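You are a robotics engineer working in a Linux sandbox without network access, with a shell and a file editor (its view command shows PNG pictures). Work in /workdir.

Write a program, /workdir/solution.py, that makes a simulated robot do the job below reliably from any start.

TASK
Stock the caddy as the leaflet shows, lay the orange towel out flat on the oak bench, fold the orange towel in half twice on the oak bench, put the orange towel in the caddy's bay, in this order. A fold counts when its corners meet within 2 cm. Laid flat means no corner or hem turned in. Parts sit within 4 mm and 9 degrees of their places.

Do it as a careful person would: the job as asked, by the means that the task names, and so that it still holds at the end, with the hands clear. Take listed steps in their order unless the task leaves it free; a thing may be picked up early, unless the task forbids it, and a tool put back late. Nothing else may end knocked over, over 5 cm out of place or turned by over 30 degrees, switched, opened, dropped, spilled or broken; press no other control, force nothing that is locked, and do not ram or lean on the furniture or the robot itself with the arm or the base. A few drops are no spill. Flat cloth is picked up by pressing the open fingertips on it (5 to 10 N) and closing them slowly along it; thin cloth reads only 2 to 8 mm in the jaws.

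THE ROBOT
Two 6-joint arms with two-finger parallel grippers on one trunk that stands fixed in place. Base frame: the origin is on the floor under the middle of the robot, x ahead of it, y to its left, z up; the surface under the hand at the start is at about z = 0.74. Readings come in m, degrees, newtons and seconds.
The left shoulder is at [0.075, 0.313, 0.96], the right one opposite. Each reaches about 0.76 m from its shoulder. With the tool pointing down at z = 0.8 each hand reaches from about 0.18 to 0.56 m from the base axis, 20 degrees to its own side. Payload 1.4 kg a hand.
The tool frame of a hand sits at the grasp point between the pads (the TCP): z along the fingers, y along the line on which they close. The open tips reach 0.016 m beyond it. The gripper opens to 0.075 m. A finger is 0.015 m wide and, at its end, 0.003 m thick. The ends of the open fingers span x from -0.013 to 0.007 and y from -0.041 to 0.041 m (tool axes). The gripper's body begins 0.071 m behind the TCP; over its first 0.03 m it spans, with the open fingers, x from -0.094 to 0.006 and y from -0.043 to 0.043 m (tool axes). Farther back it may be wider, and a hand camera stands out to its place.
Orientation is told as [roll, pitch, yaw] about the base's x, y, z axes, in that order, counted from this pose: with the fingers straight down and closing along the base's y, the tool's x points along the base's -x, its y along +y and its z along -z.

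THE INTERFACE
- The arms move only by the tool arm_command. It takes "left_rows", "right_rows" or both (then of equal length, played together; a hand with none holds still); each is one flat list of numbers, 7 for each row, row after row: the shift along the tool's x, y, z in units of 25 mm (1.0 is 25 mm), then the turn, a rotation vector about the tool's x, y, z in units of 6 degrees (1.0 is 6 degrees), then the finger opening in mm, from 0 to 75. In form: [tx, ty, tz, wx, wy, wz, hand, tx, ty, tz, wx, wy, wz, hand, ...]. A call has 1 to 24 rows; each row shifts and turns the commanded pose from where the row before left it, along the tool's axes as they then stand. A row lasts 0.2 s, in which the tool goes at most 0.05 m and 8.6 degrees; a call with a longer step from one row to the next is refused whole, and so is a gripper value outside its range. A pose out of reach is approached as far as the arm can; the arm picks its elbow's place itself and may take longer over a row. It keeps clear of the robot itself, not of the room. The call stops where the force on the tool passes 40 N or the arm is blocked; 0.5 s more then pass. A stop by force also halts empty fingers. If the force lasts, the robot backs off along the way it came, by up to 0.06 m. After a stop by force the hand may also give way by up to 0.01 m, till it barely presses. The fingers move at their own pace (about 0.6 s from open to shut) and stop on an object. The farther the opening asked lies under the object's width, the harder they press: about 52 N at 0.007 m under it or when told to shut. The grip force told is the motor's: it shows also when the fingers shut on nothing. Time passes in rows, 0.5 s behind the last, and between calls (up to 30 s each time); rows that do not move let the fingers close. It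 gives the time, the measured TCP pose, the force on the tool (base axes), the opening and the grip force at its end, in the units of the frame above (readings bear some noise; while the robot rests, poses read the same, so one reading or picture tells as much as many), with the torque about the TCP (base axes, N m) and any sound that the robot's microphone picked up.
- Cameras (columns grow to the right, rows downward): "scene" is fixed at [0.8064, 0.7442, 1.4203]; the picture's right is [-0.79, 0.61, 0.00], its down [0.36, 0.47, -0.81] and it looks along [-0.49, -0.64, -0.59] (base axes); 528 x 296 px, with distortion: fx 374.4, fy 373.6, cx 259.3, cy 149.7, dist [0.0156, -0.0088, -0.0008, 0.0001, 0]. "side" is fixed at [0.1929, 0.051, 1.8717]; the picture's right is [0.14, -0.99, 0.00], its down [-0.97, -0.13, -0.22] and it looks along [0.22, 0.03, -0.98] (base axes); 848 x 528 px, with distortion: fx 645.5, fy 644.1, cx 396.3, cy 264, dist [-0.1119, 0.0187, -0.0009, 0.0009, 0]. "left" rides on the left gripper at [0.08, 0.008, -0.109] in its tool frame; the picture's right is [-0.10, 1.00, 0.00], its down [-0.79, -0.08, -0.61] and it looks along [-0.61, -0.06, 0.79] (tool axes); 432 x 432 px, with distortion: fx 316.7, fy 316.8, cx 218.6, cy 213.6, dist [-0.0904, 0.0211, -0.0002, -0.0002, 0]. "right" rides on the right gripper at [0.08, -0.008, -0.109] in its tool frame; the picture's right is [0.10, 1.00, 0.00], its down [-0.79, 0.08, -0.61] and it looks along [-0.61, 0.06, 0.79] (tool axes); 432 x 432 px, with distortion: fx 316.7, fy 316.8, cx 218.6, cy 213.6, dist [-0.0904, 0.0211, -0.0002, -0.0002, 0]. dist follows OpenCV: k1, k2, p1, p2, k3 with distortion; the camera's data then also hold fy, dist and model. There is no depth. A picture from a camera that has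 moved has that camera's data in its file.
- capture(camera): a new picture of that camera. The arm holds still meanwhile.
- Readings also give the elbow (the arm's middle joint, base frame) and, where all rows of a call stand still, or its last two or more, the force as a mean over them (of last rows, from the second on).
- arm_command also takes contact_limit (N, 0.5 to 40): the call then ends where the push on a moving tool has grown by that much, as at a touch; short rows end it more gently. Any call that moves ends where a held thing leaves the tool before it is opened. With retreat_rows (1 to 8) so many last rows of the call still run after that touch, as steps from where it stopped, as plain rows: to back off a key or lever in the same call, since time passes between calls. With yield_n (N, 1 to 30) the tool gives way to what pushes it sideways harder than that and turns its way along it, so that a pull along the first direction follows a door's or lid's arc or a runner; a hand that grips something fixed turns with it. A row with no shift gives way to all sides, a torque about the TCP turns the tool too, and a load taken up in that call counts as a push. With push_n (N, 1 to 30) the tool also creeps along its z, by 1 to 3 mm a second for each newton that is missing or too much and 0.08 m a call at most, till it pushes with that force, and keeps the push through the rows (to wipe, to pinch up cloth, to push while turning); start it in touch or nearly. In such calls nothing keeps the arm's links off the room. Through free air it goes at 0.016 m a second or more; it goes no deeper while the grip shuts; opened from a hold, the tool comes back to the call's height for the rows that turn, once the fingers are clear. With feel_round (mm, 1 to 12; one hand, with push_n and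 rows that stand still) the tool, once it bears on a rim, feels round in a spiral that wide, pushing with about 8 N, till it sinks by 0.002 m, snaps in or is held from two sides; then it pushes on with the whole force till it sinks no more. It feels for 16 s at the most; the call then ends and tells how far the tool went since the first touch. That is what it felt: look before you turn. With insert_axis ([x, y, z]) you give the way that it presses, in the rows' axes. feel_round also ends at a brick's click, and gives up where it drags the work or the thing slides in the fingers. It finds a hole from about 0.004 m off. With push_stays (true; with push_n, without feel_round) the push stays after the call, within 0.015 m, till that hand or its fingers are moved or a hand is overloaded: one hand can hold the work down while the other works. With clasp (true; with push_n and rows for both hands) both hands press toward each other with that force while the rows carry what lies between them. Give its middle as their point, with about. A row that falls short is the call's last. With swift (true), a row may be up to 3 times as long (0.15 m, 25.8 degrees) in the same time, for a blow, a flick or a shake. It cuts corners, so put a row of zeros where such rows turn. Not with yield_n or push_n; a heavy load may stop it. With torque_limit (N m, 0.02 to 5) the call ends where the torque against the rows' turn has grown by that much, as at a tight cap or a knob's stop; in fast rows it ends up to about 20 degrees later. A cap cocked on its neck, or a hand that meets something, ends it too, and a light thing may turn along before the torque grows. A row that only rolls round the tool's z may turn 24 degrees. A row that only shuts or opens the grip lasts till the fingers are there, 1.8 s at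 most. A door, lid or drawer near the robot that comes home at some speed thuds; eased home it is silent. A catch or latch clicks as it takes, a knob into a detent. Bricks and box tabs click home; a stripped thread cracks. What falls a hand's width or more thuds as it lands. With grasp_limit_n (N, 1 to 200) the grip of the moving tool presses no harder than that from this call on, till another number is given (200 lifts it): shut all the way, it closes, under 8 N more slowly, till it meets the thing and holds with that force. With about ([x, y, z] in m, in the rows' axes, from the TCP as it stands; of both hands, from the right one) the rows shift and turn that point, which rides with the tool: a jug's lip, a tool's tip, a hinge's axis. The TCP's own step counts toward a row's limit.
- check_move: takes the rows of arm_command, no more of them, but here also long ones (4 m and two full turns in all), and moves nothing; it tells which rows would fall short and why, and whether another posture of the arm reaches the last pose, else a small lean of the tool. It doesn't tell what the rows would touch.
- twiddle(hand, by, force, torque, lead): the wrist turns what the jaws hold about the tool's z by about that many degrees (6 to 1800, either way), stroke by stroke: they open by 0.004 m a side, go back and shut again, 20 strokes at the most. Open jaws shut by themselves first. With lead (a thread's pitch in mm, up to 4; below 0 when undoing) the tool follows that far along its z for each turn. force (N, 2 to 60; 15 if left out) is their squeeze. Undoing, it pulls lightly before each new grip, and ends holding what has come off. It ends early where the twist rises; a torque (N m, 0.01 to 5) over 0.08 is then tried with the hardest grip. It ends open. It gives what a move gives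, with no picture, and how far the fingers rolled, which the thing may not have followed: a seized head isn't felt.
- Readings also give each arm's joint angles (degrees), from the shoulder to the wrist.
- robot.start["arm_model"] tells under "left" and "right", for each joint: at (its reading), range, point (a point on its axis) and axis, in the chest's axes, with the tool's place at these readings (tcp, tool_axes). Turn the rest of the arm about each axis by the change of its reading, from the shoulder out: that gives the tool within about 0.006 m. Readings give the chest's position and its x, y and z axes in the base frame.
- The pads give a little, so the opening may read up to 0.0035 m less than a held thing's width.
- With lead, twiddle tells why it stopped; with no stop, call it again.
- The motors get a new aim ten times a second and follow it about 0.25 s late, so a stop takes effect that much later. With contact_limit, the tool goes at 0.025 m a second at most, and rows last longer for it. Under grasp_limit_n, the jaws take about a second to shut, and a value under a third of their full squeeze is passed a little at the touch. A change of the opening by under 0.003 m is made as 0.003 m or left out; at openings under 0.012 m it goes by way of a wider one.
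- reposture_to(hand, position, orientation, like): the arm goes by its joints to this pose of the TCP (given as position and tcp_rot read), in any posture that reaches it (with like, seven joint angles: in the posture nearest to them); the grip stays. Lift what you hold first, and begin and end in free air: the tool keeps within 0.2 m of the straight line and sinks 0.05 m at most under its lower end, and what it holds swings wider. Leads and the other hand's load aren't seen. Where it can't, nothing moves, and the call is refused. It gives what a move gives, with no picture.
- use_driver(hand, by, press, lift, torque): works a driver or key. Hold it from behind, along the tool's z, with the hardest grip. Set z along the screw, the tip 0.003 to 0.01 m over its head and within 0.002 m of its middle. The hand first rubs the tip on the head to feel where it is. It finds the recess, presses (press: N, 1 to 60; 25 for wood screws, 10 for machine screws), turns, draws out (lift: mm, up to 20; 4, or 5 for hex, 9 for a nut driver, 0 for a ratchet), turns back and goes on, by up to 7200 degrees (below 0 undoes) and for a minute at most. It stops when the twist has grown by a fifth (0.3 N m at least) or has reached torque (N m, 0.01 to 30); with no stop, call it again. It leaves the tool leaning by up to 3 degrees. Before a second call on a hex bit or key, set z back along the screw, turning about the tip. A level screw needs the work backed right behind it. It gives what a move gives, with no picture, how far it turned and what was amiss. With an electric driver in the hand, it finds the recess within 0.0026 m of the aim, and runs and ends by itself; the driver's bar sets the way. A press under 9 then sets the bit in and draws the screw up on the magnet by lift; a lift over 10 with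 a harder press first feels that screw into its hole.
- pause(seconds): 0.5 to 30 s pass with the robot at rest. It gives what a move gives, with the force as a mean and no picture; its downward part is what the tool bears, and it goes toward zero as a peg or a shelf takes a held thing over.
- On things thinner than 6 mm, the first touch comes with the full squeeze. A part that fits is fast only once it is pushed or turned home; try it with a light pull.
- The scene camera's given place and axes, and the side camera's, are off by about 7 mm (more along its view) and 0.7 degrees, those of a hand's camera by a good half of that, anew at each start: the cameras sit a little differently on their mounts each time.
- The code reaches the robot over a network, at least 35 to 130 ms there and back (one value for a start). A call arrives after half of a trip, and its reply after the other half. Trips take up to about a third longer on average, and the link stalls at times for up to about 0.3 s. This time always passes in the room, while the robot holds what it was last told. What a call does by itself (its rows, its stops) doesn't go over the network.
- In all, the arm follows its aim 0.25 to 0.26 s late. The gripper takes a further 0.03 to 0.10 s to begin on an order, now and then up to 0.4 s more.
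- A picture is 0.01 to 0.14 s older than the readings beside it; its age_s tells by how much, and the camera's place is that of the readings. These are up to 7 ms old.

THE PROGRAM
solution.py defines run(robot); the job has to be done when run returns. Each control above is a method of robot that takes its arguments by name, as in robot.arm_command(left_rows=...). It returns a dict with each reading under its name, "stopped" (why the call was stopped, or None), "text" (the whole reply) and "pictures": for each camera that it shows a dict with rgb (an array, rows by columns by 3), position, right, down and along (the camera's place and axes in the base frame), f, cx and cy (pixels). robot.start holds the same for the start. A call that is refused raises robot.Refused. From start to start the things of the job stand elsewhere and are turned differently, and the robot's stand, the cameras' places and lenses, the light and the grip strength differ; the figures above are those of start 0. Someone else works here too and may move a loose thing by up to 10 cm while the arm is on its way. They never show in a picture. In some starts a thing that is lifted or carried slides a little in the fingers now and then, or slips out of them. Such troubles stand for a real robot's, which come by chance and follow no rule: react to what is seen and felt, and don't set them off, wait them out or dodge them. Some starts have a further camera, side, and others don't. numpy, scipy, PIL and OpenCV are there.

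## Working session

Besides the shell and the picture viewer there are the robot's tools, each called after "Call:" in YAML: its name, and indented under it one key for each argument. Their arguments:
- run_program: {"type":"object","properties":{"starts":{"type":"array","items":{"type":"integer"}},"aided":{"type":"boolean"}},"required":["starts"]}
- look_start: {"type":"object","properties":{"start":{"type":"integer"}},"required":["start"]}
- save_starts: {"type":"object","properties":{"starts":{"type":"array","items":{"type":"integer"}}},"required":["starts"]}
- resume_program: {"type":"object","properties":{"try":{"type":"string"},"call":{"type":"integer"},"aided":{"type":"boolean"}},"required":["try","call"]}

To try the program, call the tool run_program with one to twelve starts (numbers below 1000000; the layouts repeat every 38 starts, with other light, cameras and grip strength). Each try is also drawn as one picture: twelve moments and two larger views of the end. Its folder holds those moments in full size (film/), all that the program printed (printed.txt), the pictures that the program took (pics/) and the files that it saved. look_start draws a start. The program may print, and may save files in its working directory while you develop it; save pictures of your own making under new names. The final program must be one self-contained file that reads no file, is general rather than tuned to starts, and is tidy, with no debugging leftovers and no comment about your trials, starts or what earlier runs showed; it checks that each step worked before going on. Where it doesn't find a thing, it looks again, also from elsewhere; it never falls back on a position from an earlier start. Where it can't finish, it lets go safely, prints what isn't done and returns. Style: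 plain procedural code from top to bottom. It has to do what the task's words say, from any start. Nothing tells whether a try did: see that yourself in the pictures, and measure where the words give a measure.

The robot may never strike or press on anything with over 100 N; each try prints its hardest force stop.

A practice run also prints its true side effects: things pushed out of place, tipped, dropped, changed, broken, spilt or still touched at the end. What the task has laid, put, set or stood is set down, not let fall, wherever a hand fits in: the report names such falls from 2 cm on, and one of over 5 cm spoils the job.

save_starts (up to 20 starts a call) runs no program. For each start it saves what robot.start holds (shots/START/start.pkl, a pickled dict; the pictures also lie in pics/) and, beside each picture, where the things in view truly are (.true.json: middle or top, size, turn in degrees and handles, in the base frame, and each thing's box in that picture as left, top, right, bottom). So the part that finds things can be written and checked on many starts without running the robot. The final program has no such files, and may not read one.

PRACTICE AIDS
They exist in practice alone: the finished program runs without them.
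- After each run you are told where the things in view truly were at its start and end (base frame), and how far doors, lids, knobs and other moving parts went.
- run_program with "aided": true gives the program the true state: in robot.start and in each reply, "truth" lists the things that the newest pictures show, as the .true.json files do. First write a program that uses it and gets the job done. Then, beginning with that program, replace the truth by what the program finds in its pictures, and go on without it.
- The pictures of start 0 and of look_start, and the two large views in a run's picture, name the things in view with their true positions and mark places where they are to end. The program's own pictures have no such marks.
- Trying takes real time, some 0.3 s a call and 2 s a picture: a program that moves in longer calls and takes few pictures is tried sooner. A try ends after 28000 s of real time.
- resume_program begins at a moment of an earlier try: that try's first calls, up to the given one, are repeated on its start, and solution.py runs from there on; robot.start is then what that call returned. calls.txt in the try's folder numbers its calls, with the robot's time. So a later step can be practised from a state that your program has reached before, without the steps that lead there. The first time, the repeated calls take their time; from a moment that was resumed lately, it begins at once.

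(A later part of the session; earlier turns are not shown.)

```bash
cd /workdir; sed -n 330,640p src/towel.py; cat src/job.py; cat src/dev.py
```

```text
    merit, (_, middle, ahead) = best_of(sorted(patches, key=lambda patch: patch[0]), merits)
    return merit, middle, ahead


def see_tray():
    """Finds the tray anew."""
    park("right")
    for distance in (0.33, 0.42):
        at = state["things"]["tray"]["at"]
        views = [view for turn in (-25, 25) for view in [look_at("left", at, turn, -5, distance)] if view]
        tray = views and find_tray(views, at)
        log('tray', tray and (tray['at'].round(3), round(bearing(tray['axes'][:, 0])), round(tray['score'], 2)), TRUTH.get(NM['tray'], {}).get('centre'), TRUTH.get(NM['tray'], {}).get('yaw'))  #dev
        if tray:
            state["things"]["tray"] = dict(tray, name="tray")
            return True
    return False


def slide_tray(goal):
    """The left hand takes the empty tray by the middle of a long wall and slides it to the goal."""
    for _ in range(3):
        tray = state["things"].pop("tray")
        shift, across = goal - tray["at"], tray["axes"][:, 1] * np.sign(tray["axes"][1, 1])
        wall = tray["at"] + (TRAY_HALF[1] - 0.003) * across + 0.007 * UP
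        hold = best_of([np.array([*wall, bearing(across) - 90, tilt, 0]) for tilt in sorted(LOW_TILTS, key=abs)], lambda hold: (ease("left", hold), ease("left", shifted(hold, shift))))[1]
        state["things"]["tray"], state["grip"]["left"] = tray, 40.0
        travel("left", hold_pose(above(hold, 0.04)))
        lead([{"left": above(hold, 0.004)}], 0.008)
        settle("left", hold_pose(hold)[0], 0.0015)
        set_grip(["left"], 0.0, grasp_limit_n=200)
        log('tray held', width_now('left'), state['reply']['left_contact_force']); look('left')  #dev
        lead([{"left": shifted(hold_now("left"), shift + 0.001 * UP)}], 0.008, touching=True)
        look('left')  #dev
        set_grip(["left"], 0.03)
        lead([{"left": above(hold_now("left"), 0.05)}], 0.01)
        tray["at"] = goal
        if see_tray() and np.linalg.norm(state["things"]["tray"]["at"] - goal) < 0.015:
            return True
    return False


def make_room():
    """Chooses the patch for the towel, and slides the tray aside if it leaves too little room."""
    seen = "tray" in state["things"] and see_tray()
    merit, *patch = best_patch()
    if seen and merit < GOOD - 0.5:
        tray = state["things"].pop("tray")
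        better, *wider = best_patch()
        state["things"]["tray"] = tray
        if better > merit + 0.5:
            state["tray home"] = tray["at"]
            places = [tray["at"] + [0, y, 0] for y in np.arange(0.02, max(0.03, state["left end"] - 0.06 - tray["at"][1]), 0.01)]
            slide_tray(max(places, key=lambda at: min(gap_to_box(dict(tray, at=at), TRAY_HALF, TRAY_TOP, patch_points(*wider)).min(), 0.045)))
            merit, *patch = best_patch()
    log('patch', merit, patch)  #dev
    return patch


# ---------------------------------------------------------------- laying flat
# Two corners are pinched, and the towel is hung from them, drawn taut and led down a slope, so that its free end lands
# first. From a heap that leaves a hem straight, and hung by a whole hem the towel lies flat.

SLOPE = ((-0.18, 0.337), (-0.18, 0.302), (-0.11, 0.257), (0.0, 0.147), (0.105, 0.037), (0.135, 0.003))
CORNER_PINCHES = ((0.04, 0.008), (0.055, 0.012), (0.07, 0.014))


def plan_hanging(cloth, a, b, ahead, opening, margin):
    """The holds at these two corners, after their merit, and the way that the towel is then laid."""
    plans = [(-math.inf, None, None)]
    for corners, way in (({"left": b, "right": a}, ahead), ({"left": a, "right": b}, -ahead)):
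        yaw = bearing(corners["left"] - corners["right"]) - 90
        if abs(wrap(yaw - bearing(ahead))) < 115:
            merit, holds = best_station({hand: hold_options(hand, pinch_places(cloth, corners[hand], yaw - 12 * side, opening, margin), 15, LOW_TILTS, opening)
                                         for hand, side in SIDES.items()})
            plans.append((merit - 0.01 * abs(wrap(yaw - bearing(ahead))), holds, way))
    return max(plans, key=lambda plan: plan[0])


def hang_and_lay(holds, way, middle, ahead, opening):
    """Hangs the towel from the holds and lays it on the patch, the held hem facing that way."""
    chord, start = (holds["left"] - holds["right"])[:3], (holds["left"] + holds["right"])[:3] / 2
    span, turn, least = np.linalg.norm(chord), wrap(bearing(ahead) + 90 - bearing(chord)), PINCHES[1][2]
    turns = {hand: np.clip(wrap(hold[3] + turn - bearing(ahead)), -50, 50) + bearing(ahead) - hold[3] for hand, hold in holds.items()}
    slope = [middle + along * way + height * UP for along, height in SLOPE]

    def pair(point, width, part=1.0):
        return station({hand: np.array([*(point + side * width / 2 * heading(bearing(chord) + part * turn)), holds[hand][3] + part * turns[hand], 25, 0]) for hand, side in SIDES.items()})

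    pivot = np.array([0.42, 0.6 * middle[1], CLOTH_Z])
    done = carry([pair(start + min(1.0, 2 * part) * (pivot - start) + height * UP, span - 0.01 * part, part)
                  for part, height in ((0.0, 0.06), (0.25, 0.16), (0.5, 0.23), (0.75, 0.28), (1.0, 0.31))] + [pair(slope[0], span - 0.01)], least, 0.02)
    snap('hung', ('scene',))  #dev
    top = pair(slope[0], span + 0.02)
    for wanted in np.arange(span, 0.45, 0.012):
        lead([{hand: shifted(top[hand], side * (wanted - span - 0.02) / 2 * cross(UP, ahead)) for hand, side in SIDES.items()}], touching=True)
        taut = np.linalg.norm((hold_now("left") - hold_now("right"))[:3])
        log('span', round(wanted, 3), round(taut, 4), width_now('left'), width_now('right'))  #dev
        if wanted - taut > 0.011 or not has_cloth(holds, least):
            break
    snap('taut', ('scene',))  #dev
    lead([pair(point, min(taut, SIDE)) for point in slope[1:]], touching=True)
    snap('lain', ('scene',))  #dev
    release(holds, opening, way)
    note_towel(middle, ahead)
    return done


def corner_pairs(cloth, facing, held):
    """Pairs of corners to hang the towel by, after their faults: whole hems but the one last held, and the outermost corners to each side."""
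    pairs = [(fault + 6 * (held is not None and cross(unit(b - a), UP) @ held > 0.7), a, b) for fault, a, b in whole_hems(cloth)]
    points = np.array([corner["at"] for corner in corners_of(cloth)] if len(corners_of(cloth)) > 2 else cloth["outline"])
    for quarter in range(4):
        a, b = (points[np.argmax(points @ heading(facing + 90 * quarter + side))] for side in (-45, 45))
        pairs += [(9 + 2 * quarter, a, b)] * bool(np.linalg.norm(b - a) > 0.12)
    return sorted(pairs, key=lambda pair: pair[0])


def lay_flat(middle, ahead):
    """Spreads the towel on the patch. Gives it as it is then seen, or None."""
    misses, lays, held = 0, 0, None
    for _ in range(12):
        cloth = see_towel()
        if not cloth or (is_flat(cloth) and np.linalg.norm(cloth["middle"] - middle) < 0.04):
            return cloth
        opening, margin = CORNER_PINCHES[misses % 3]
        plans = []
        for fault, a, b in corner_pairs(cloth, 15 + 90 * (lays + misses // 3), held):
            if not plans or 0.3 * GOOD - fault > max(plan[0] for plan in plans):
                merit, holds, way = plan_hanging(cloth, a, b, ahead, opening, margin)
                plans.append((min(merit, 0.3 * merit) - fault, holds, way))
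                log('pair', round(fault, 1), a[:2].round(3), b[:2].round(3), round(merit, 1), holds and {h[0]: v[[0, 1, 3, 4]].round(3).tolist() for h, v in holds.items()})  #dev
        _, holds, way = max(plans, key=lambda plan: plan[0], default=(0, None, None))
        holds = holds and pinch(holds, opening, 8, np.zeros(3), PINCHES[1][2])
        if holds:
            snap('pinched', ('scene',))  #dev
            hang_and_lay(holds, way, middle, ahead, opening)
            misses, lays, held = 0, lays + 1, way
        else:
            misses += 1
    return None


# ---------------------------------------------------------------- folding
# A hem is pinched across, with the outer finger at its very edge, so that only a curl stands in the jaws.
# It is carried over in an arc, and the hand leans on to lay that curl out flat.

ARC = ((0.14, 0.045), (0.37, 0.08), (0.63, 0.08), (0.84, 0.05), (0.97, 0.016), (1.0, 0.008))
PLY = 0.005
# By the number of layers: the opening, the push, and the least that the shut jaws read when they hold them all.
PINCHES = {1: (0.036, 7, 0.0016), 2: (0.046, 12, 0.0035), 4: (0.06, 12, 0.0065)}


def leaning(yaw, way, angle):
    """The lean that lays the hand over toward the way."""
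    return -angle * float(heading(yaw + 90) @ way)


def edge_options(hand, points, outward, layers, twists, beyond=-0.001):
    """Holds across the edge at one of these points, the first liked best, with the outer finger on the bench so far beyond it."""
    opening = PINCHES[layers][0]
    places = [(0.06 * abs(twist) + 0.8 * rank, edge + (beyond - opening / 2) * out + 0.0012 * (layers - 1) * UP, yaw, leaning(yaw, out, 3 * layers))
              for rank, edge in enumerate(points) for twist in twists for out in [heading(bearing(outward) + twist)] for side in (-90, 90) for yaw in [wrap(bearing(out) + side)]]
    return hold_options(hand, places, 10, LOW_TILTS, opening)


def mirrored(vector, way):
    return vector - 2 * (vector @ way) * way


def arc(holds, ends, way, parts):
    """The stations on which the hands carry a hem over to the ends."""
    stations = []
    for part, height in parts:
        wishes = {}
        for hand, hold in holds.items():
            yaw = hold[3] + part * wrap(bearing(mirrored(heading(hold[3]), way)) - hold[3])
            wishes[hand] = np.array([*(hold[:3] + part * (ends[hand] - hold[:3]) + height * UP), yaw, min(hold[4], 20), leaning(yaw, way, 35 * part)])
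        stations.append(station(wishes))
    return stations


def turn_over(holds, ends, way, layers, edges):
    """Carries the held hem over. On the way each hand looks at the edges, rows of two ends and the way outward, that it is to meet."""
    opening, _, least = PINCHES[layers]
    done = carry(arc(holds, ends, way, ARC[:4]), least)
    if done:
        for hand in holds:
            view, moved = look(hand), np.zeros(3)
            for start, end, outward in edges[hand]:
                moved += edge_shift(view, start + moved, end + moved, outward) * outward
            ends[hand] = ends[hand] + moved
        snap('over', ('scene',))  #dev
        stations = arc(holds, ends, way, ARC[4:])
        done = carry(stations, least, 0.01)
        for hand, hold in stations[-1].items():
            settle(hand, hold_pose(hold)[0], 0.002)
            log('down', hand, np.round(hold_now(hand), 4), np.round(hold, 4)); look(hand)  #dev
        snap('down', ('scene',))  #dev
    else:
        lead([station({hand: np.array([*hold_now(hand)[:2], CLOTH_Z + 0.03, holds[hand][3], 10, 0]) for hand in holds})], touching=True)
    release(holds, 0.6 * opening, way)
    return done


def fold_once(cloth):
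    """Both hands take the far corners and lay them on the near ones."""
    box = box_of(cloth)
    near, far = (dict(zip(("right", "left"), sorted(part, key=lambda corner: corner[1]))) for part in np.split(box[np.argsort(box[:, 0])], 2))
    way = unit(sum(near.values()) - sum(far.values()))
    outward = {hand: unit(far[hand] - far[OTHER[hand]]) for hand in far}
    options = {hand: edge_options(hand, far[hand] - np.outer((0.02, 0.04, 0.06), outward[hand]), -way, 1, side * np.arange(0, 46, 15)) for hand, side in SIDES.items()}
    opening, force, least = PINCHES[1]
    holds = pinch(best_station(options)[1], opening, force, way, least)
    if not holds:
        return False
    log('holds', holds); snap('1pinched', ('scene',))  #dev
    ends = {hand: near[hand] + mirrored(hold[:3] - far[hand], way) + 0.002 * way + PLY * UP for hand, hold in holds.items()}
    edges = {hand: [(corner - 0.02 * outward[hand], corner - 0.06 * outward[hand], way), (corner - 0.006 * way, corner - 0.04 * way, outward[hand])] for hand, corner in near.items()}
    note_towel(box.mean(0) + SIDE / 4 * way, way, (SIDE / 4, SIDE / 2))
    return turn_over(holds, ends, way, 1, edges)


def fold_again(cloth):
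    """One hand takes the middle of the strip's end and lays it on the other end. Gives the way that the new fold faces."""
    box = box_of(cloth)
    right, left = (part[np.argsort(part[:, 0])] for part in np.split(box[np.argsort(box[:, 1])], 2))
    plans = []
    for taken, met in ((right, left), (left, right)):
        way = unit(met.mean(0) - taken.mean(0))
        for hand in OTHER:
            merit, hold = edge_options(hand, [taken.mean(0)], -way, 2, (0, -12, 12))[0]
            end = (2, met.mean(0) - 0.02 * way + 0.03 * UP, hold[3], leaning(hold[3], way, 30))
            plans.append((min(merit, 2 + hold_options(hand, [end], 10, LOW_TILTS)[0][0]) + (way[1] > 0), hand, hold, taken, met, way))
    log('plans', [(round(p[0], 1), p[1]) for p in plans])  #dev
    _, hand, hold, taken, met, way = max(plans, key=lambda plan: plan[0])
    opening, force, least = PINCHES[2]
    holds = pinch({hand: hold}, opening, force, way, least)
    if not holds:
        return None
    log('holds', holds); snap('2pinched', ('scene',))  #dev
    ends = {hand: met[0] + mirrored(holds[hand][:3] - taken[0], way) + 0.002 * way + 2 * PLY * UP}
    note_towel(box.mean(0) + SIDE / 4 * way, way, (SIDE / 4, SIDE / 4))
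    return -way if turn_over(holds, ends, way, 2, {hand: [(met[0], met[1], way)]}) else None


# ---------------------------------------------------------------- stowing
# The folded towel is taken by the middle of its last fold, where all layers are joined. It hangs from there,
# and is led down a ramp into the bay, so that its hems land first.

RAMP = ((-0.095, 0.17), (-0.085, 0.135), (-0.04, 0.09), (0.015, 0.04), (0.035, 0.025))


def bay_middle():
    caddy = state["things"]["caddy"]
    return np.array([*(caddy["at"] + caddy["axes"][:, :2] @ BAY_MIDDLE[:2])[:2], CADDY_FLOOR])


def ramp_holds(yaw, way):
    """The holds on the ramp into the bay."""
    return [np.array([*(bay_middle() + ahead * way + height * UP), yaw, 10, leaning(yaw, way, angle)]) for (ahead, height), angle in zip(RAMP, (0, 0, 10, 20, 25))]


def plan_stowing(cloth, facing):
    """The right hand's hold on the last fold, after its merit; the way that this fold faces now, and in the bay."""
    box = box_of(cloth)
    fold = box[np.argsort(box @ facing)[2:]]
    outward = cross(unit(fold[0] - fold[1]), UP)
    outward, along, plans = outward * np.sign(outward @ facing), bearing(state["things"]["caddy"]["axes"][:, 0]), []
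    for merit, hold in {round(hold[3]): (merit, hold) for merit, hold in edge_options("right", [fold.mean(0)], outward, 4, (0,), 0.004)[::-1]}.values():
        for way in (heading(along + quarter) for quarter in (0, 90, 180, 270)):
            turn = wrap(bearing(way) - bearing(outward))
            ramp = [hold_options("right", [(0.0, step[:3], step[3], part * step[5]) for part in (1.0, 0.3)], 10, LOW_TILTS)[0][0] for step in ramp_holds(hold[3] + turn, way)[::2]]
            plans.append((min(merit, *ramp) - 0.01 * abs(turn), hold, outward, way))
    return max(plans, key=lambda plan: plan[0])


def stow(cloth, facing):
    """The right hand carries the twice folded towel into the caddy's bay."""
    merit, hold, outward, way = plan_stowing(cloth, facing)
    log('stow', merit, hold, way)  #dev
    opening, force, least = PINCHES[4]
    holds = pinch({"right": hold}, opening, force, -outward, least)
    if not holds:
        return False
    snap('3pinched', ('scene',)); look('right')  #dev
    ramp = [station({"right": step}) for step in ramp_holds(hold[3] + wrap(bearing(way) - bearing(outward)), way)]
    raised = np.array([*(holds["right"][:3] - 0.06 * outward + 0.16 * UP), hold[3], hold[4], 0])
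    carry([station({"right": raised})], least)
    snap('3up', ('scene',)); look('right')  #dev
    carry(ramp[:1], least)
    snap('3over', ('scene',)); look('right')  #dev
    done = carry(ramp[1:], least, 0.01)
    snap('3down', ('scene',)); look('right')  #dev
    release(holds, 0.03, way, 0.035)
    return done


# ---------------------------------------------------------------- the job

def see_caddy():
    """Finds the caddy anew."""
    park("left")
    for turn, tilt in ((0, 10), (45, 10)):
        view = look_at("right", np.mean([hole_of(name) for name in SUPPLIES], axis=0), turn, tilt, 0.3)
        seen = view and spot(view, "caddy")
        log('caddy', truth_of(seen) if seen else None)  #dev
        if seen:
            record(view, seen, 0.008)
            return True
    return look_for("caddy")


def fold_twice(cloth):
    """Folds the flat towel. Gives it as it is then seen and the way that the last fold faces, or None if a fold doesn't come right."""
    for _ in range(3):
        fold_once(cloth)
        cloth = see_towel(CLOTH_Z + PLY)
        if not cloth or not is_flat(cloth):
            break
    mark('fold1')  #dev
    if not cloth or not shows_as(cloth, (0.146, SIDE - 0.012), (0.165, SIDE + 0.017)):
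        return None
    for _ in range(3):
        facing = fold_again(cloth)
        cloth = see_towel(CLOTH_Z + 2 * PLY)
        if not cloth or not shows_as(cloth, (0.146, SIDE - 0.012), (0.168, SIDE + 0.02)):
            break
    mark('fold2')  #dev
    return (cloth, facing) if cloth and facing is not None and shows_as(cloth, 0.14, 0.178) else None


def do_job():
    """Gives what could not be done, or None."""
    if not survey():
        return "the caddy and the supplies were not found, so nothing is done"
    log('survey', layout(), {n: truth_of(t) for n, t in state['things'].items() if n in PROFILES or n == 'caddy'}, state.get('front'))  #dev
    for name in SUPPLIES:
        state['busy'] = name  #dev
        done = stock(name)
        log('STOCK', name, done, true_miss(name))  #dev
    mark('stocked')  #dev
    see_caddy()
    middle, ahead = make_room()
    mark('room')  #dev
    for _ in range(2):
        cloth = lay_flat(middle, ahead)
        if not cloth:
            return "the towel is not laid flat"
        mark('laid')  #dev
        folded = fold_twice(cloth)
        if folded:
            break
    else:
        return "the towel is not folded"
    see_caddy()
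    stow(*folded)
    look_at('right', bay_middle(), 0, 0, 0.33)  #dev
    snap('end', ('scene',))  #dev
    if "tray home" in state:
        see_tray()
        slide_tray(state["tray home"])
    return None


def run(robot):
    begin(robot)
    print(do_job() or "done")
    for hand in OTHER:
        park(hand)


import pickle, time, traceback
LOG = []
NM = dict(blue='blue screen spray', red='red air blower', white='white swab tube', yellow='yellow key brush', green='green gel tub', purple='purple lube bottle', pink='pink keycap puller', caddy='grey cleaning caddy', towel='orange towel', tray='beige supplies tray')
TRUTH = {}
np.set_printoptions(suppress=True, legacy='1.25', linewidth=300)
def log(*a):
    with open('log.txt', 'a') as f: print('%d' % state.get('reply', {}).get('time', 0), '#%d' % len(LOG), *a, file=f)
def extra():
    return ' | '.join(l[:260] for l in state['reply']['text'].split('\n') if not l.startswith(('left_', 'right_', 'time', 'chest', 'left joint', 'right joint', 'stopped')) and l.strip() and 'truth' not in l[:20])
def keep(view, reply):
    for t in reply.get('truth') or []:
        o = TRUTH.get(t['name'])
        if o and 'centre' in t and 'centre' in o and np.linalg.norm(np.subtract(t['centre'], o['centre'])) > 0.008 and t['name'] != NM.get(state.get('busy')):
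            log('MOVED', t['name'], o['centre'], t['centre'], t.get('tilt'))
        TRUTH[t['name']] = t
    LOG.append(dict({k: view[k] for k in ('K', 'dist', 't', 'R', 'hand', 'joints', 'opening', 'tool')}, png=cv2.imencode('.png', view['rgb'])[1], truth=reply.get('truth'),
                    held=state['held'][view['hand']], things={n: {k: v for k, v in t.items()} for n, t in state['things'].items()}, unknowns=dict(state['unknowns'])))
def truth_of(t):
    T = TRUTH.get(NM[t['name']])
    o = 'm%.2f n%d ' % (t['match'], len(t['edges'][0])) if 'match' in t else ''
    if not T: return o + str(np.round(t['at'], 3))
    c = t['at'] + (t['axes'][:, 2] * HEIGHTS[t['name']] / 2 if t['name'] in HEIGHTS else -0.014 * UP)
    return o + 'err' + str(np.round((c - T['centre']) * 1000, 1)) + ' tilt %s' % T.get('tilt')
def true_miss(name):
    T, C = TRUTH.get(NM[name]), TRUTH.get(NM['caddy'])
    if not T or not C: return ''
    h = np.array(C['centre']) + rot(UP * np.radians(C['yaw'])) @ [RINGS[name][0], RINGS[name][1], 0.014 + HEIGHTS[name] / 2]
    return 'miss' + str(np.round((T['centre'] - h) * 1000, 1)) + ' tilt %s' % T.get('tilt')
def save():
    pickle.dump(dict(log=LOG, snaps=SNAPS, cloths=CLOTHS, state={k: v for k, v in state.items() if k not in ('robot', 'reply')}), open('log.pkl', 'wb'))
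def mark(name):
    state['reply'] = state['robot'].arm_command(left_rows=STILL + [state['grip']['left']])
    log('MARK', name, state['reply']['time'])
    pickle.dump({k: v for k, v in state.items() if k not in ('robot',)} | dict(reply={k: v for k, v in state['reply'].items() if k != 'pictures'}), open(name + '.pkl', 'wb'))
LAYOUTS = {0: [0.407, -0.29], 1: [0.46, -0.345], 2: [0.507, -0.415], 3: [0.332, -0.326], 4: [0.535, -0.339], 5: [0.473, -0.293], 6: [0.451, -0.374], 7: [0.446, -0.377], 8: [0.414, -0.446], 9: [0.554, -0.425], 10: [0.499, -0.39], 11: [0.321, -0.293], 12: [0.472, -0.315], 13: [0.524, -0.368], 14: [0.444, -0.334], 15: [0.419, -0.312], 16: [0.461, -0.405], 17: [0.462, -0.335], 18: [0.511, -0.36], 19: [0.46, -0.437], 20: [0.478, -0.295], 21: [0.419, -0.318], 22: [0.439, -0.261], 23: [0.428, -0.438], 24: [0.416, -0.301], 25: [0.391, -0.383], 26: [0.465, -0.442], 27: [0.451, -0.306], 28: [0.369, -0.373], 29: [0.449, -0.355], 30: [0.365, -0.455], 31: [0.466, -0.382], 32: [0.475, -0.305], 33: [0.497, -0.355], 34: [0.469, -0.28], 35: [0.455, -0.198], 36: [0.455, -0.452], 37: [0.543, -0.425]}
def layout():
    c = state['things']['caddy']['at'][:2]
    return min(LAYOUTS, key=lambda i: np.linalg.norm(c - LAYOUTS[i]))
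def snap(tag, cams=('side', 'scene')):
    for c in cams:
        r = state['robot'].capture(camera=c)
        for t in r.get('truth') or []: TRUTH[t['name']] = t
        SNAPS.append((tag, c, cv2.imencode('.png', r['pictures'][c]['rgb'])[1]))
    T = TRUTH.get(NM['towel'])
    if T: log('TOWEL', tag, (np.array(T['own_corners']) * 1000).round().astype(int).tolist(), T['lies_open'], T['top_z'], {k: v for k, v in T.items() if k not in ('name', 'centre', 'corners', 'own_corners', 'lies_open', 'top_z', 'box')} or '')
SNAPS = []; CLOTHS = []
job = run
def run(robot):
    t0 = time.time()
    try:
        job(robot)
    except Exception:
        log(traceback.format_exc()); print('CRASH')
    log('END real', round(time.time() - t0), 'cpu', round(time.process_time()))
    save()
```

```bash
cd /workdir; cat src/move.py; cat src/kin.py
```

```text
# ---------------------------------------------------------------- moving
# Rows are steps from the commanded pose, which is kept in state["aim"]. Friction holds each joint back by its
# lag, so the aim leads by that much along the way the joint last turned.

LAG = np.array([0.3, 0.8, 0.55, 0.4, 0.35, 0.35])
STIFFNESS = np.radians([80, 80, 80, 10, 10, 10])
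BACKLASH = np.array([0.1, 0, 0, 0, 0, 0])
STILL = [0.0] * 6


def read_pose(hand):
    reply = state["reply"]
    return np.array(reply[hand + "_position"]), Rotation.from_euler("xyz", reply[hand + "_tcp_rot"], degrees=True).as_matrix() @ TOOL_DOWN


def joints_now(hand):
    return joints_for(hand, *read_pose(hand)) + state["loose"][hand]


def tool_now(hand):
    return true_pose(hand, joints_now(hand))


def width_now(hand):
    return state["reply"][hand + "_grip_width"]


def play(rows, **options):
    """Plays rows, a list for each hand; tells why they were stopped, if they were."""
    for first in range(0, len(next(iter(rows.values()))), 24):
        flat = {hand + "_rows": [float(x) for row in part[first:first + 24] for x in row] for hand, part in rows.items()}
        before = {hand: joints_now(hand) for hand in rows}
        state["reply"] = state["robot"].arm_command(**flat, **options)
        for hand in rows:
            state["loose"][hand] = np.clip(before[hand] - joints_for(hand, *read_pose(hand)), -BACKLASH, BACKLASH)
        if state["reply"]["stopped"]:
            for hand in rows:
                state["aim"][hand] = read_pose(hand)
            return state["reply"]["stopped"]
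    return None


def command(paths, touching=False, **options):
    """Leads each hand through its list of joint readings; the lists are equally long."""
    aims, runs = {}, {}
    for hand, path in paths.items():
        last, way, runs[hand] = joints_now(hand), state["way"][hand], np.zeros(6)
        aims[hand] = [state["aim"][hand]]
        for q in path:
            moving = np.abs(q - last) > 0.06
            turned = np.where(moving, np.sign(q - last), way)
            runs[hand] = np.where(turned == way, runs[hand], 0) + np.abs(q - last) * moving
            way, last = turned, np.where(moving, q, last)
            aims[hand].append(pose_for(hand, q + LAG * way))
        state["way"][hand], state["aim"][hand] = way, aims[hand][-1]
    rows = {hand: [] for hand in paths}
    for k in range(len(path)):
        steps = {hand: (a[k + 1][0] - a[k][0], rotvec(a[k][1].T @ a[k + 1][1])) for hand, a in aims.items()}
        count = max(int(max(np.linalg.norm(shift) / 0.048, np.linalg.norm(turn) / 0.145)) + 1 for shift, turn in steps.values())
        for hand, (shift, turn) in steps.items():
            for part in range(count):
                axes = aims[hand][k][1] @ rot(turn * part / count)
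                rows[hand].append([*(shift @ axes / count / 0.025), *(np.degrees(turn) / count / 6), state["grip"][hand]])
    for hand in paths:
        rows[hand].append(STILL + [state["grip"][hand]])
    stopped = play(rows, **options)
    for hand, path in paths.items():
        if not stopped and not touching:
            state["loose"][hand] = np.where(runs[hand] > 0.6, -BACKLASH * state["way"][hand], state["loose"][hand])
            q, aimed = joints_now(hand), joints_for(hand, *state["aim"][hand])
            missed = np.linalg.norm(pose_for(hand, q)[0] - pose_for(hand, path[-1])[0]) > 0.02
            state["aim"][hand] = pose_for(hand, np.where((runs[hand] > 0.4) | missed, q + LAG * state["way"][hand], aimed))
        log('move', hand[0], len(rows[hand]), 't' * touching, np.round(tool_now(hand)[0], 4), np.round((tool_now(hand)[0] - true_pose(hand, path[-1])[0]) * 1000, 1), round(width_now(hand) * 1000, 1), stopped or '', extra())  #dev
    return stopped


def set_grip(hands, opening, **options):
    for hand in hands:
        state["grip"][hand] = opening * 1000.0
    return play({hand: [STILL + [opening * 1000.0]] for hand in hands}, **options)


def levers(hand, point):
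    """How a point of the tool moves for each degree of each joint."""
    q = joints_now(hand)
    places = np.array([p + R @ point for p, R in (pose_for(hand, q + 0.1 * e) for e in np.eye(7, 6, -1))])
    return (places[1:] - places[0]).T / 0.1


def aim_at(hand, q, count=1):
    """Takes the aim to these joint readings in so many rows. Gives how far the tool went."""
    before, start, rows = joints_now(hand), tool_now(hand)[0], []
    count = max(count, steps_between(state["aim"][hand], pose_for(hand, q), 0.03))
    for between in np.linspace(joints_for(hand, *state["aim"][hand]), q, count + 1)[1:]:
        (p, R), aim = state["aim"][hand], pose_for(hand, between)
        rows.append([*((aim[0] - p) @ R / 0.025), *(np.degrees(rotvec(R.T @ aim[1])) / 6), state["grip"][hand]])
        state["aim"][hand] = aim
    play({hand: rows + [STILL + [state["grip"][hand]]]})
    turned = joints_now(hand) - before
    state["way"][hand] = np.where(np.abs(turned) > 0.08, np.sign(turned), state["way"][hand])
    log('nudge', hand[0], np.round((tool_now(hand)[0] - start) * 1000, 1), np.round(state['reply'][hand + '_contact_force'], 1), state['reply']['stopped'] or '')  #dev
    return tool_now(hand)[0] - start


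def nudge(hand, down, aside=(0, 0, 0)):
    """Lowers the aim by a small step and shifts it with the least turn of the joints. Gives how far the tool went."""
    p, R = state["aim"][hand]
    point = state["held"][hand]["at"] if state["held"][hand] else np.zeros(3)
    return aim_at(hand, joints_for(hand, p - down * UP, R) + np.linalg.pinv(levers(hand, point)) @ aside)


def bearing_down(hand, point, force):
    """The aim, as joint readings, at which the tool's point bears straight down with this force."""
    turns = -force * np.degrees(levers(hand, point)[2]) / STIFFNESS
    return joints_now(hand) + turns + np.clip(turns, -LAG, LAG)


def press(hand, point, force):
    """Bears down on what the tool's point touches. Gives how far the tool went."""
    return aim_at(hand, bearing_down(hand, point, force), 2)


def poses_between(a, b, count):
    turn = rotvec(a[1].T @ b[1])
    return [(a[0] + (b[0] - a[0]) * k / count, a[1] @ rot(turn * k / count)) for k in range(1, count + 1)]


def steps_between(a, b, step):
    return int(max(np.linalg.norm(b[0] - a[0]) / step, np.linalg.norm(rotvec(a[1].T @ b[1])) / 0.12)) + 1


def straight(hand, a, b, step):
    return [read_joints(hand, *pose) for pose in poses_between(a, b, steps_between(a, b, step))]


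def by_joints(hand, a, b, step):
    count = int(max(np.abs(b - a).max() / 6.5, np.linalg.norm(pose_for(hand, a)[0] - pose_for(hand, b)[0]) / step)) + 1
    return [a + (b - a) * k / count for k in range(1, count + 1)]


def slide(hand, goal, step=0.02, **options):
    """Moves the tool in a straight line."""
    return command({hand: straight(hand, tool_now(hand), goal, step)}, **options)


def settle(hand, place, within):
    """Corrects the tool's place till it is within so much of the one wanted."""
    for _ in range(6):
        off = place - tool_now(hand)[0]
        if np.linalg.norm(off * [1, 1, 0.6]) < within:
            break
        nudge(hand, 0.0, np.clip(off, -0.004, 0.004))


def look(hand):
    picture = state["robot"].capture(camera=hand)
    view = hand_view(hand, picture["pictures"][hand], width_now(hand))
    view["joints"] = view["joints"] + state["loose"][hand]
    place_view(view)
    keep(view, picture)  #dev
    return view


# ---------------------------------------------------------------- keeping clear

ENVELOPES = {"yellow": [(0.078, 0.012), (0.108, 0.0165)], "white": [(0.086, 0.016)], "red": [(0.074, 0.025), (0.086, 0.017), (0.128, 0.005)],
             "blue": [(0.09, 0.018), (0.128, 0.0105)], "pink": [(0.108, 0.011)], "purple": [(0.055, 0.0135), (0.084, 0.0085)], "green": [(0.056, 0.026)]}
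HAND_BALLS = np.array([[-0.044, 0, -0.125, 0.04], [0.088, 0, -0.118, 0.026], [-0.005, 0, -0.003, 0.02]]
                      + [[x, side * y, z, r] for side in (-1, 1) for x, y, z, r in ((-0.045, 0.075, -0.07, 0.03), (-0.06, 0.02, -0.04, 0.022))])
WALL_Y = -0.6


@functools.lru_cache(None)
def gripper_balls(millimetres):
    """The gripper as balls in tool axes, rows of place and radius: first the two blades, then the rest."""
    half, blades = millimetres / 2000.0, []
    for back in np.linspace(0, 0.058, 7):
        low, high = max(-0.09, -0.009 - 1.45 * back), 0.007 - 0.09 * back
        for s in np.linspace(-1, 1, 2 + int((high - low) / 0.016)):
            thick = 0.003 + back * (0.12 + 0.26 * (1 - s * s))
            blades += [[(low + high + s * (high - low)) / 2, side * y, 0.016 - back, 0.0] for side in (-1, 1) for y in (half, half + thick)]
    outer = max(0.046, half + 0.024)
    rest = [[x, y, z, 0.004] for x in (-0.09, -0.067, -0.044, -0.021, 0.002) for y in np.linspace(-outer, outer, 9) for z in (-0.066, -0.097)]
    rest += [[x, y, -0.048, 0.004] for x in (-0.07, -0.044, -0.018) for y in (-outer, -half - 0.014, half + 0.014, outer)]
    rest += [[-0.044, 0, z, 0.042] for z in (-0.125, -0.16, -0.19)] + [[x, 0, -0.128, 0.009] for x in (0.0, 0.015, 0.03, 0.045, 0.06)]
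    return np.array(blades), np.array(rest + [[0.088, 0, -0.118, 0.03]])


def supply_balls(thing):
    angle = np.linspace(0, 2 * math.pi, 8, endpoint=False)
    heights = np.linspace(0, HEIGHTS[thing["name"]], 6)
    radii = [next(r for top, r in ENVELOPES[thing["name"]] if top >= h - 1e-6) for h in heights]
    own = np.array([[r * math.cos(a), r * math.sin(a), h] for h, r in zip(heights, radii) for a in angle])
    return np.column_stack([thing["at"] + own @ thing["axes"].T, np.zeros(len(own))])


def outside(a, b):
    """Distance from a body, given the distances beyond two of its faces that meet squarely."""
    return np.hypot(np.maximum(a, 0), np.maximum(b, 0)) + np.minimum(np.maximum(a, b), 0)


def gap_to_supply(thing, points):
    own = (points - thing["at"]) @ thing["axes"]
    out = np.hypot(own[:, 0], own[:, 1])
    return np.min([outside(out - r, np.maximum(own[:, 2] - top, -own[:, 2])) for top, r in ENVELOPES[thing["name"]]], axis=0)


def gap_to_box(thing, half, top, points):
    own = np.abs((points - thing["at"]) @ thing["axes"])
    return outside(outside(own[:, 0] - half[0], own[:, 1] - half[1]), points[:, 2] - top)


def gaps(points, without=()):
    """Distance of each point from all that stands about, but for what is named in without."""
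    found = [points[:, 1] - WALL_Y, outside(points[:, 0] - 0.14, points[:, 2] - 0.93)]
    if "bench" not in without:
        found.append(points[:, 2] - BENCH_Z)
    for name, thing in state["things"].items():
        if name in without:
            continue
        if name in PROFILES:
            found.append(gap_to_supply(thing, points))
        elif name == "leaflet":
            x, y, z = ((points - thing["at"]) @ thing["axes"]).T
            face = np.max([z * math.cos(LEAFLET_SLOPE) - x * math.sin(LEAFLET_SLOPE), z - LEAFLET_TOP, x - 0.22], axis=0)
            found.append(outside(face, np.abs(y) - LEAFLET_HALF) - 0.006)
        elif name == "caddy":
            in_bay = np.min(BAY_HALF - np.abs(((points - thing["at"]) @ thing["axes"])[:, :2] - BAY_MIDDLE[:2]), axis=1)
            found.append(np.maximum(gap_to_box(thing, CADDY_HALF, CADDY_TOP, points), np.minimum(in_bay, points[:, 2] - CADDY_FLOOR)))
        else:
            half, top = (TRAY_HALF, TRAY_TOP) if name == "tray" else (thing["half"], thing["top"])
            found.append(gap_to_box(thing, half, top, points))
    return np.min(found, axis=0)


def arm_parts(hand, pose, q):
    """The elbow, the wrist, and the way of the link beyond the wrist."""
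    out = heading(q[0])
    upper, link = (math.sin(a) * out + math.cos(a) * UP for a in np.radians([q[1], q[1] + q[2] + q[3]]))
    return ARM_BASE[hand] + SHOULDER_OUT * out + UPPER_ARM * upper, pose[0] - pose[1] @ WRIST_TO_TCP - WRIST_LINK * link, link


def arm_balls(hand, q):
    """The forearm, the wrist's motors and the gripper as a few balls, rows of place and radius."""
    p, R = pose_for(hand, q)
    elbow, wrist, link = arm_parts(hand, (p, R), q)
    hinge = cross(link, heading(q[0] + 90))
    arm = [[*(elbow + part * (wrist - elbow)), 0.035] for part in (0, 0.25, 0.5, 0.75)]
    arm += [[*(wrist + along * link + out * hinge), r] for along, out, r in ((0, 0, 0.055), (0.037, 0.06, 0.035), (0.074, 0.006, 0.036), (0.074, 0.066, 0.038))]
    return np.vstack([arm, np.column_stack([p + HAND_BALLS[:, :3] @ R.T, HAND_BALLS[:, 3]])])


def apart(a, b):
    """The distance between two sets of balls."""
    return float((np.linalg.norm(a[:, None, :3] - b[:, :3], axis=2) - a[:, None, 3] - b[:, 3]).min())


def clearance(hand, pose, opening, held=None, without=(), q=None):
    """The least distance of the hand, its forearm and what it holds from anything else."""
    p, R = pose
    balls = np.vstack(gripper_balls(round(opening * 1000)) + ((supply_balls(held),) if held else ()))
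    elbow, wrist, _ = arm_parts(hand, pose, joints_for(hand, p, R) if q is None else q)
    points = np.vstack([p + balls[:, :3] @ R.T, wrist + np.linspace(0, 0.8, 5)[:, None] * (elbow - wrist)])
    camera = points[len(balls) - (len(supply_balls(held)) if held else 0) - 1]
    own_arm = np.linalg.norm((camera - ARM_BASE[hand])[:2]) - 0.085
    return min(float((gaps(points, without) - np.append(balls[:, 3], [0.045] * 5)).min()), own_arm)


def within_reach(hand, pose):
    return min(joint_margin(read_joints(hand, *pose)), joints_for(hand, *pose)[2] - JOINT_LOW[2] + 6)


def raised(hand, pose, z):
    """The pose at height z or above, drawn toward the arm as far as its reach needs."""
    p = np.array([pose[0][0], pose[0][1], max(z, pose[0][2])])
    for _ in range(12):
        if z <= pose[0][2] or within_reach(hand, (p, pose[1])) > 0:
            break
        p = p + 0.015 * unit((ARM_BASE[hand] - p) * [1, 1, 0])
    return p, pose[1]


def travel(hand, goal, without=()):
    """Takes the hand to the goal by the lowest way that keeps clear of everything."""
    start, held = tool_now(hand), state["held"][hand]
    opening, step = max(width_now(hand), state["grip"][hand] / 1000.0), 0.028 if held else 0.04
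    ends = [(pose[0], clearance(hand, pose, opening, held, without)) for pose in (start, goal)]
    best, other = None, arm_balls(OTHER[hand], joints_now(OTHER[hand]))
    for lift in np.arange(0, 0.25, 0.03):
        z = min(start[0][2], goal[0][2]) + lift
        up, over = raised(hand, start, z), raised(hand, goal, z)
        first, second = read_joints(hand, *up), read_joints(hand, *over)
        path = straight(hand, start, up, 0.02) + [first] if z > start[0][2] + 0.005 else []
        path += by_joints(hand, first, second, step)
        path += [second] + straight(hand, over, goal, 0.02) if z > goal[0][2] + 0.005 else [read_joints(hand, *goal)]
        spare = 1.0
        for q in by_halves(path):
            pose = true_pose(hand, q)
            need = min([0.025] + [gap + 0.25 * np.linalg.norm(pose[0] - p) for p, gap in ends]) - 0.003
            spare = min(spare, clearance(hand, pose, opening, held, without, q) - need, (joint_margin(q) + 3) / 500, apart(arm_balls(hand, q), other) - 0.008)
        if best is None or spare > best[0]:
            best = spare, path
        if spare >= 0:
            break
    log('travel', hand[0], round(lift, 2), round(best[0], 3), np.round([e[1] for e in ends], 3))  #dev
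    return command({hand: best[1]})


def by_halves(path):
    return path + [(a + b) / 2 for a, b in zip(path, path[1:])]


def park(hand):
    side = np.sign(ARM_BASE[hand][1])
    if side * tool_now(hand)[0][1] < 0.36 or tool_now(hand)[0][2] < 0.93:
        travel(hand, (np.array([0.29, side * 0.39, 0.97]), tool_axes(side * 15, 0)))


def lookout(hand, target, turn, tilt, distance):
    """A clear pose from which the hand's camera sees the target, near the wanted turn from the arm's way, tilt and distance."""
    place, _ = mount_of(hand)
    yaw, best = bearing(target - ARM_BASE[hand]), None
    options = [(abs(more) + 0.7 * abs(lean) + 200 * farther + 40 * (1 - part), more, lean, farther, part) for more in (0, 10, 20, 30, 40)
               for lean in (0, -12, 12) for farther in (0, 0.04, 0.09, 0.15) for part in (1.0, 0.5)]
    for _, more, lean, farther, part in sorted(options):
        R = tool_axes(yaw + part * turn, tilt + more, lean)
        pose = target - R @ (place + (distance + farther) * unit([-0.38, -0.04 * np.sign(place[1]), 0.92])), R
        if within_reach(hand, pose) > 2 and clearance(hand, pose, state["grip"][hand] / 1000.0, state["held"][hand]) > state["berth"]:
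            best = pose
            break
    return best


def look_at(hand, target, turn=0, tilt=0, distance=0.28):
    pose = lookout(hand, np.asarray(target, float), turn, tilt, distance)
    if pose is None:
        return None
    travel(hand, pose)
    return look(hand)
import functools
import math
import numpy as np
import cv2
from scipy.spatial.transform import Rotation
from scipy import ndimage

# ---------------------------------------------------------------- geometry of the robot

BENCH_Z = 0.74
UP = np.array([0.0, 0.0, 1.0])
TOOL_DOWN = np.diag([-1.0, 1.0, -1.0])
ARM_BASE = {"left": np.array([0.06, 0.3, 0.96]), "right": np.array([0.06, -0.3, 0.96])}
OTHER = {"left": "right", "right": "left"}
SHOULDER_OUT, UPPER_ARM, FOREARM, FOREARM_BEND = 0.02, 0.264, 0.2523, 13.76
WRIST_LINK, WRIST_TO_TCP = 0.0736, np.array([0.044, 0.0, 0.1667])
JOINT_LOW = np.array([-140.0, -80.0, 37.0, -86.0, 10.0, -113.0])
JOINT_HIGH = np.array([140.0, 110.0, 165.0, 86.0, 170.0, 113.0])


def unit(v):
    v = np.asarray(v, float)
    return v / (np.linalg.norm(v) + 1e-12)


def cross(a, b):
    return np.array([a[1] * b[2] - a[2] * b[1], a[2] * b[0] - a[0] * b[2], a[0] * b[1] - a[1] * b[0]])


def rot(vector):
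    return cv2.Rodrigues(np.asarray(vector, float))[0]


def rotvec(matrix):
    return Rotation.from_matrix(matrix).as_rotvec()


def wrap(degrees):
    return (degrees + 180.0) % 360.0 - 180.0


def heading(degrees):
    return np.array([math.cos(math.radians(degrees)), math.sin(math.radians(degrees)), 0.0])


def bearing(v):
    return math.degrees(math.atan2(v[1], v[0]))


def tool_axes(yaw, tilt=0.0, lean=0.0):
    """Fingers down, swung forward by tilt and to the left by lean, the whole turned by yaw."""
    return rot([0, 0, math.radians(yaw)]) @ rot([0, -math.radians(tilt), 0]) @ rot([math.radians(lean), 0, 0]) @ TOOL_DOWN


def joints_for(hand, p, R):
    """Joint angles (degrees) that put the TCP at p, R; the elbow is straight where the arm is too short."""
    wrist = p - R @ WRIST_TO_TCP - ARM_BASE[hand]
    swing = bearing(wrist)
    out, side = heading(swing), heading(swing + 90)
    z = R[:, 2]
    pitch = math.degrees(math.atan2(z @ out, z[2])) % 360.0
    link = math.sin(math.radians(pitch)) * out + math.cos(math.radians(pitch)) * UP
    hinge = cross(link, side)
    roll = math.degrees(math.atan2(R[:, 1] @ hinge, -R[:, 0] @ hinge))
    end = wrist - WRIST_LINK * link - SHOULDER_OUT * out
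    d = math.hypot(end @ out, end[2])
    bend = math.acos(min(1.0, max(-1.0, (d * d - UPPER_ARM ** 2 - FOREARM ** 2) / (2 * UPPER_ARM * FOREARM))))
    shoulder = math.degrees(math.atan2(end @ out, end[2])
                            - math.atan2(FOREARM * math.sin(bend), UPPER_ARM + FOREARM * math.cos(bend)))
    elbow = math.degrees(bend) + FOREARM_BEND
    return np.array([swing, shoulder, elbow, wrap(pitch - shoulder - elbow),
                     90.0 + math.degrees(math.asin(np.clip(z @ side, -1, 1))), roll])


def joint_margin(q):
    """Degrees that the tightest joint has left; below zero the pose is out of reach."""
    return float(min((q - JOINT_LOW).min(), (JOINT_HIGH - q).min()))


def pose_for(hand, q):
    """TCP position and axes at these joint angles."""
    out, side = heading(q[0]), heading(q[0] + 90)

    def direction(angle):
        return math.sin(math.radians(angle)) * out + math.cos(math.radians(angle)) * UP

    link = direction(q[1] + q[2] + q[3])
    wrist = (ARM_BASE[hand] + SHOULDER_OUT * out + UPPER_ARM * direction(q[1])
             + FOREARM * direction(q[1] + q[2] - FOREARM_BEND) + WRIST_LINK * link)
    hinge = cross(link, side)
    z = math.cos(math.radians(q[4] - 90)) * link + math.sin(math.radians(q[4] - 90)) * side
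    across = cross(hinge, z)
    c, s = math.cos(math.radians(q[5])), math.sin(math.radians(q[5]))
    x, y = -c * hinge + s * across, s * hinge + c * across
    R = np.column_stack([x, y, z])
    return wrist + R @ WRIST_TO_TCP, R
```

```bash
cd /workdir; cat t44.py; echo ------; cat lib2.py; echo ------; cat t52.py; echo ------; cat t51.py; echo -----; cat st.sh; cat mk.sh; ls runs | tail -8
```

```text
exec(open('t38.py').read().split('\nif __name__')[0])
def snap(*a): pass
SL=[]
def log(*a):
    if a[0]=='station': SL.append(a[1])
def fake(middle,ahead,half):
    span=np.arange(-0.32,0.32,FINE); P=np.stack(np.broadcast_arrays(middle[0]+span[:,None],middle[1]+span[None,:],CLOTH_Z),-1)
    global share_of
    m=((np.abs((P-middle)@ahead)<half[0]+.002)&(np.abs((P-middle)@cross(UP,ahead))<half[1]+.002)).astype(float)
    share_of=lambda *a:(m,m*0+1)
    return cloth_map([],middle)
carry=lambda *a,**k:True
def release(*a): pass
def lead(*a,**k): pass
hold_now=lambda h:np.array([0,SIDES[h]*.135,0,0,0,0.])
has_cloth=lambda *a:True
width_now=lambda h:0
look=lambda h:None
edge_shift=lambda *a:0
settle=lambda *a:0
pinch=lambda holds,*a:holds
_bs=best_station
see_tray=lambda:True
def slide_tray(g): state['things']['tray']['at']=g
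for s in map(int,sys.argv[1:]):
    setup(s); t0=time.time(); del state['things']['towel']
    y0=state['things']['tray']['at'][1]; middle,ahead=make_room(); sh=state['things']['tray']['at'][1]-y0; t1=time.time()
    r=gaps(patch_points(middle, ahead), ("bench", "towel")).min()
    o='%2d f%.2f %2.0fs sh%2d r%2d (%.3f %5.2f %3d)'%(s,state['front'],t1-t0,sh*100,r*1000,*middle[:2],bearing(ahead))
    c=fake(middle,ahead,(.155,.155)); 
    for q in (0,90,180,270):
        out=heading(bearing(ahead)+q); a,b=(middle+.155*(out+k*cross(UP,out)) for k in (-1,1))
        m,holds,way=plan_hanging(c,a,b,ahead,.04,.008); SL.clear(); hang_and_lay(holds,way,middle,ahead,.04)
        o+=' |%d/%d'%(round(m),round(min(SL)))
    SL.clear(); MS=[]
    def best_station(op):
        r=_bs(op); MS.append(r[0]); return r
    fold_once(c); o+=' f1 %d/%d'%(round(MS[0]),round(min(SL))); best_station=_bs
    c=fake(middle-.0775*ahead,ahead,(.0775,.155)); SL.clear(); facing=fold_again(c); o+=' f2 %d %d'%(bearing(facing),round(min(SL)))
    c=fake(middle-.0775*ahead-.0775*facing,ahead,(.0775,.0775)); m,hold,out,way=plan_stowing(c,facing); SL.clear(); stow(c,facing)
    print(o,'stow %d yaw%d way%d %d'%(round(m),hold[3],bearing(way),round(min(SL))),'%.0fs'%(time.time()-t0),flush=True)
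------
import pickle
src=''.join(open(f).read() for f in ('src/kin.py','src/cam.py','src/see.py','prof.py','src/see2.py','src/cal.py','src/bench.py','src/move.py','src/survey.py','src/stock.py'))
import os
if os.path.exists('src/towel.py'): src+=open('src/towel.py').read()
open('/tmp/all.py','w').write(src)
exec(compile(src,'/tmp/all.py','exec'))
from dv import *
NM=dict(blue='blue screen spray',red='red air blower',white='white swab tube',yellow='yellow key brush',green='green gel tub',purple='purple lube bottle',pink='pink keycap puller',caddy='grey cleaning caddy',towel='orange towel',tray='beige supplies tray')
np.set_printoptions(suppress=True,linewidth=200,legacy='1.25')
def log(*a): pass
def truth_of(t): return ''
def load(run):
    D=L(run); state.clear(); state.update(D['state']); return D['log']
def vw(e):
    v=dict(e,rgb=pic(e)); balance(v,state['gains'][e['hand']]); state['unknowns']=dict(e['unknowns']); state['things']=dict(e['things']); place_view(v); return v
def tr(e,n): return next((t for t in e['truth'] or [] if t['name']==NM[n]),None)
def draw(v,things,z=2):
    im=cv2.resize(np.clip(v['colour']*(0.6+0.4*v['clear'][...,None]),0,255).astype(np.uint8),None,fx=z,fy=z,interpolation=cv2.INTER_CUBIC)
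    for t in things:
        own=(ring_edges() if t['name']=='caddy' else supply_edges(t,v['t']))[0]
        for o,c in ((own,(255,0,255)),(t.get('edges',[own[:0]])[0],(0,255,0))):
            for q in project(v,t['at']+o@t['axes'].T): cv2.circle(im,(int((q[0]+.5)*z*4-2),int((q[1]+.5)*z*4-2)),3,c,-1,cv2.LINE_AA,2)
    return im
------
from lib2 import *
import sys
sets=pickle.load(open(f'/tmp/sets{sys.argv[1]}.pkl','rb'))
def dark_lines(view):
    green=np.log(cv2.GaussianBlur(view["colour"][...,:2].sum(-1),(0,0),1.0)+20)
    return cv2.morphologyEx(green,cv2.MORPH_BLACKHAT,cv2.getStructuringElement(cv2.MORPH_ELLIPSE,(11,11)))
ims=[]
for s in sets:
    if s['open']<0.85 and not (0.49<s['open']<0.54 and s['top']<0.77) and not s['open']<0.3: continue
    vs=s['views']
    for v in vs: balance(v,s['gains'][v['hand']])
    z=CLOTH_Z+(0 if s['open']>0.7 else 0.005 if s['open']>0.4 else 0.015)
    c=cloth_map(vs,s['corners'].mean(0),z)
    span=np.arange(-0.19,0.19,0.001); P=np.stack(np.broadcast_arrays(c['middle'][0]-span[:,None],c['middle'][1]-span[None,:],z),-1)
    D=[];I=[]
    for v in vs:
        px=project(v,P); ok=sample(v['clear'],px)>0.99
        D.append(np.where(ok,sample(dark_lines(v),px),0)); I.append(np.where(ok[...,None],sample(v['colour'],px),np.nan))
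    D=np.sort(D,0); d=depth_in(c,P)
    im=np.clip(np.nan_to_num(np.nanmean(I,0)),0,255).astype(np.uint8)
    m=np.dstack([np.clip(D[-2]*1500,0,255)]*3).astype(np.uint8); m[(d<0)]=(0,0,90); m[np.abs(d-0.015)<0.0005]=(0,160,0)
    cv2.putText(m,'%s %d %.2f %d'%(s['run'][-2:],s['time'],s['open'],s['top']*1000),(4,18),0,0.7,(255,255,0),2)
    ims.append(m)
grid(ims,8,'a',0.52)
------
from lib2 import *
import sys,re,glob,ast
# all towel sightings of a run -> /tmp/sets.pkl
sets=[]
for d in sorted(glob.glob(f'runs/{sys.argv[1]}*')):
    run=os.path.basename(d); Lg=load(run)
    for l in open(d+'/log.txt'):
        m=re.match(r'(\d+) #(\d+) TOWEL seen (\[\[.*?\]\]) (\S+) (\S+)',l)
        if m:
            n=int(m[2]); vs=[vw(e) for e in Lg[n-4:n]]
            sets.append(dict(run=run,time=int(m[1]),corners=np.array(ast.literal_eval(m[3]))/1000,open=float(m[4]),top=float(m[5]),views=[{k:v[k] for k in ('rgb','K','dist','t','R','clear','hand')} for v in vs],gains=dict(state['gains'])))
pickle.dump(sets,open(f'/tmp/sets{sys.argv[1]}.pkl','wb')); print(len(sets))
-----
# towel part of a log, compact
awk '/MARK stocked/{f=1} f' runs/$1/log.txt | grep -v -E " (move|travel|nudge|station|MOVED|span|MARK|holds|edge|down|pressed|closed|caddy) |TOWEL (pinched|hung|taut|lain|over|down|[123][a-z]*) " | sed -E 's/array//g; s/ +/ /g; s/, /,/g; s/\[ /[/g' | cut -c1-${2:-170}
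cat src/kin.py src/cam.py src/see.py prof.py src/see2.py src/cal.py src/bench.py src/move.py src/survey.py src/stock.py $(ls src/towel.py 2>/dev/null) ${1:-src/job.py} src/dev.py > solution.py; python -m py_compile solution.py
029_start12
030_start12
031_start12
032_start12
033_start40
033_start43
033_start48
033_start50
```

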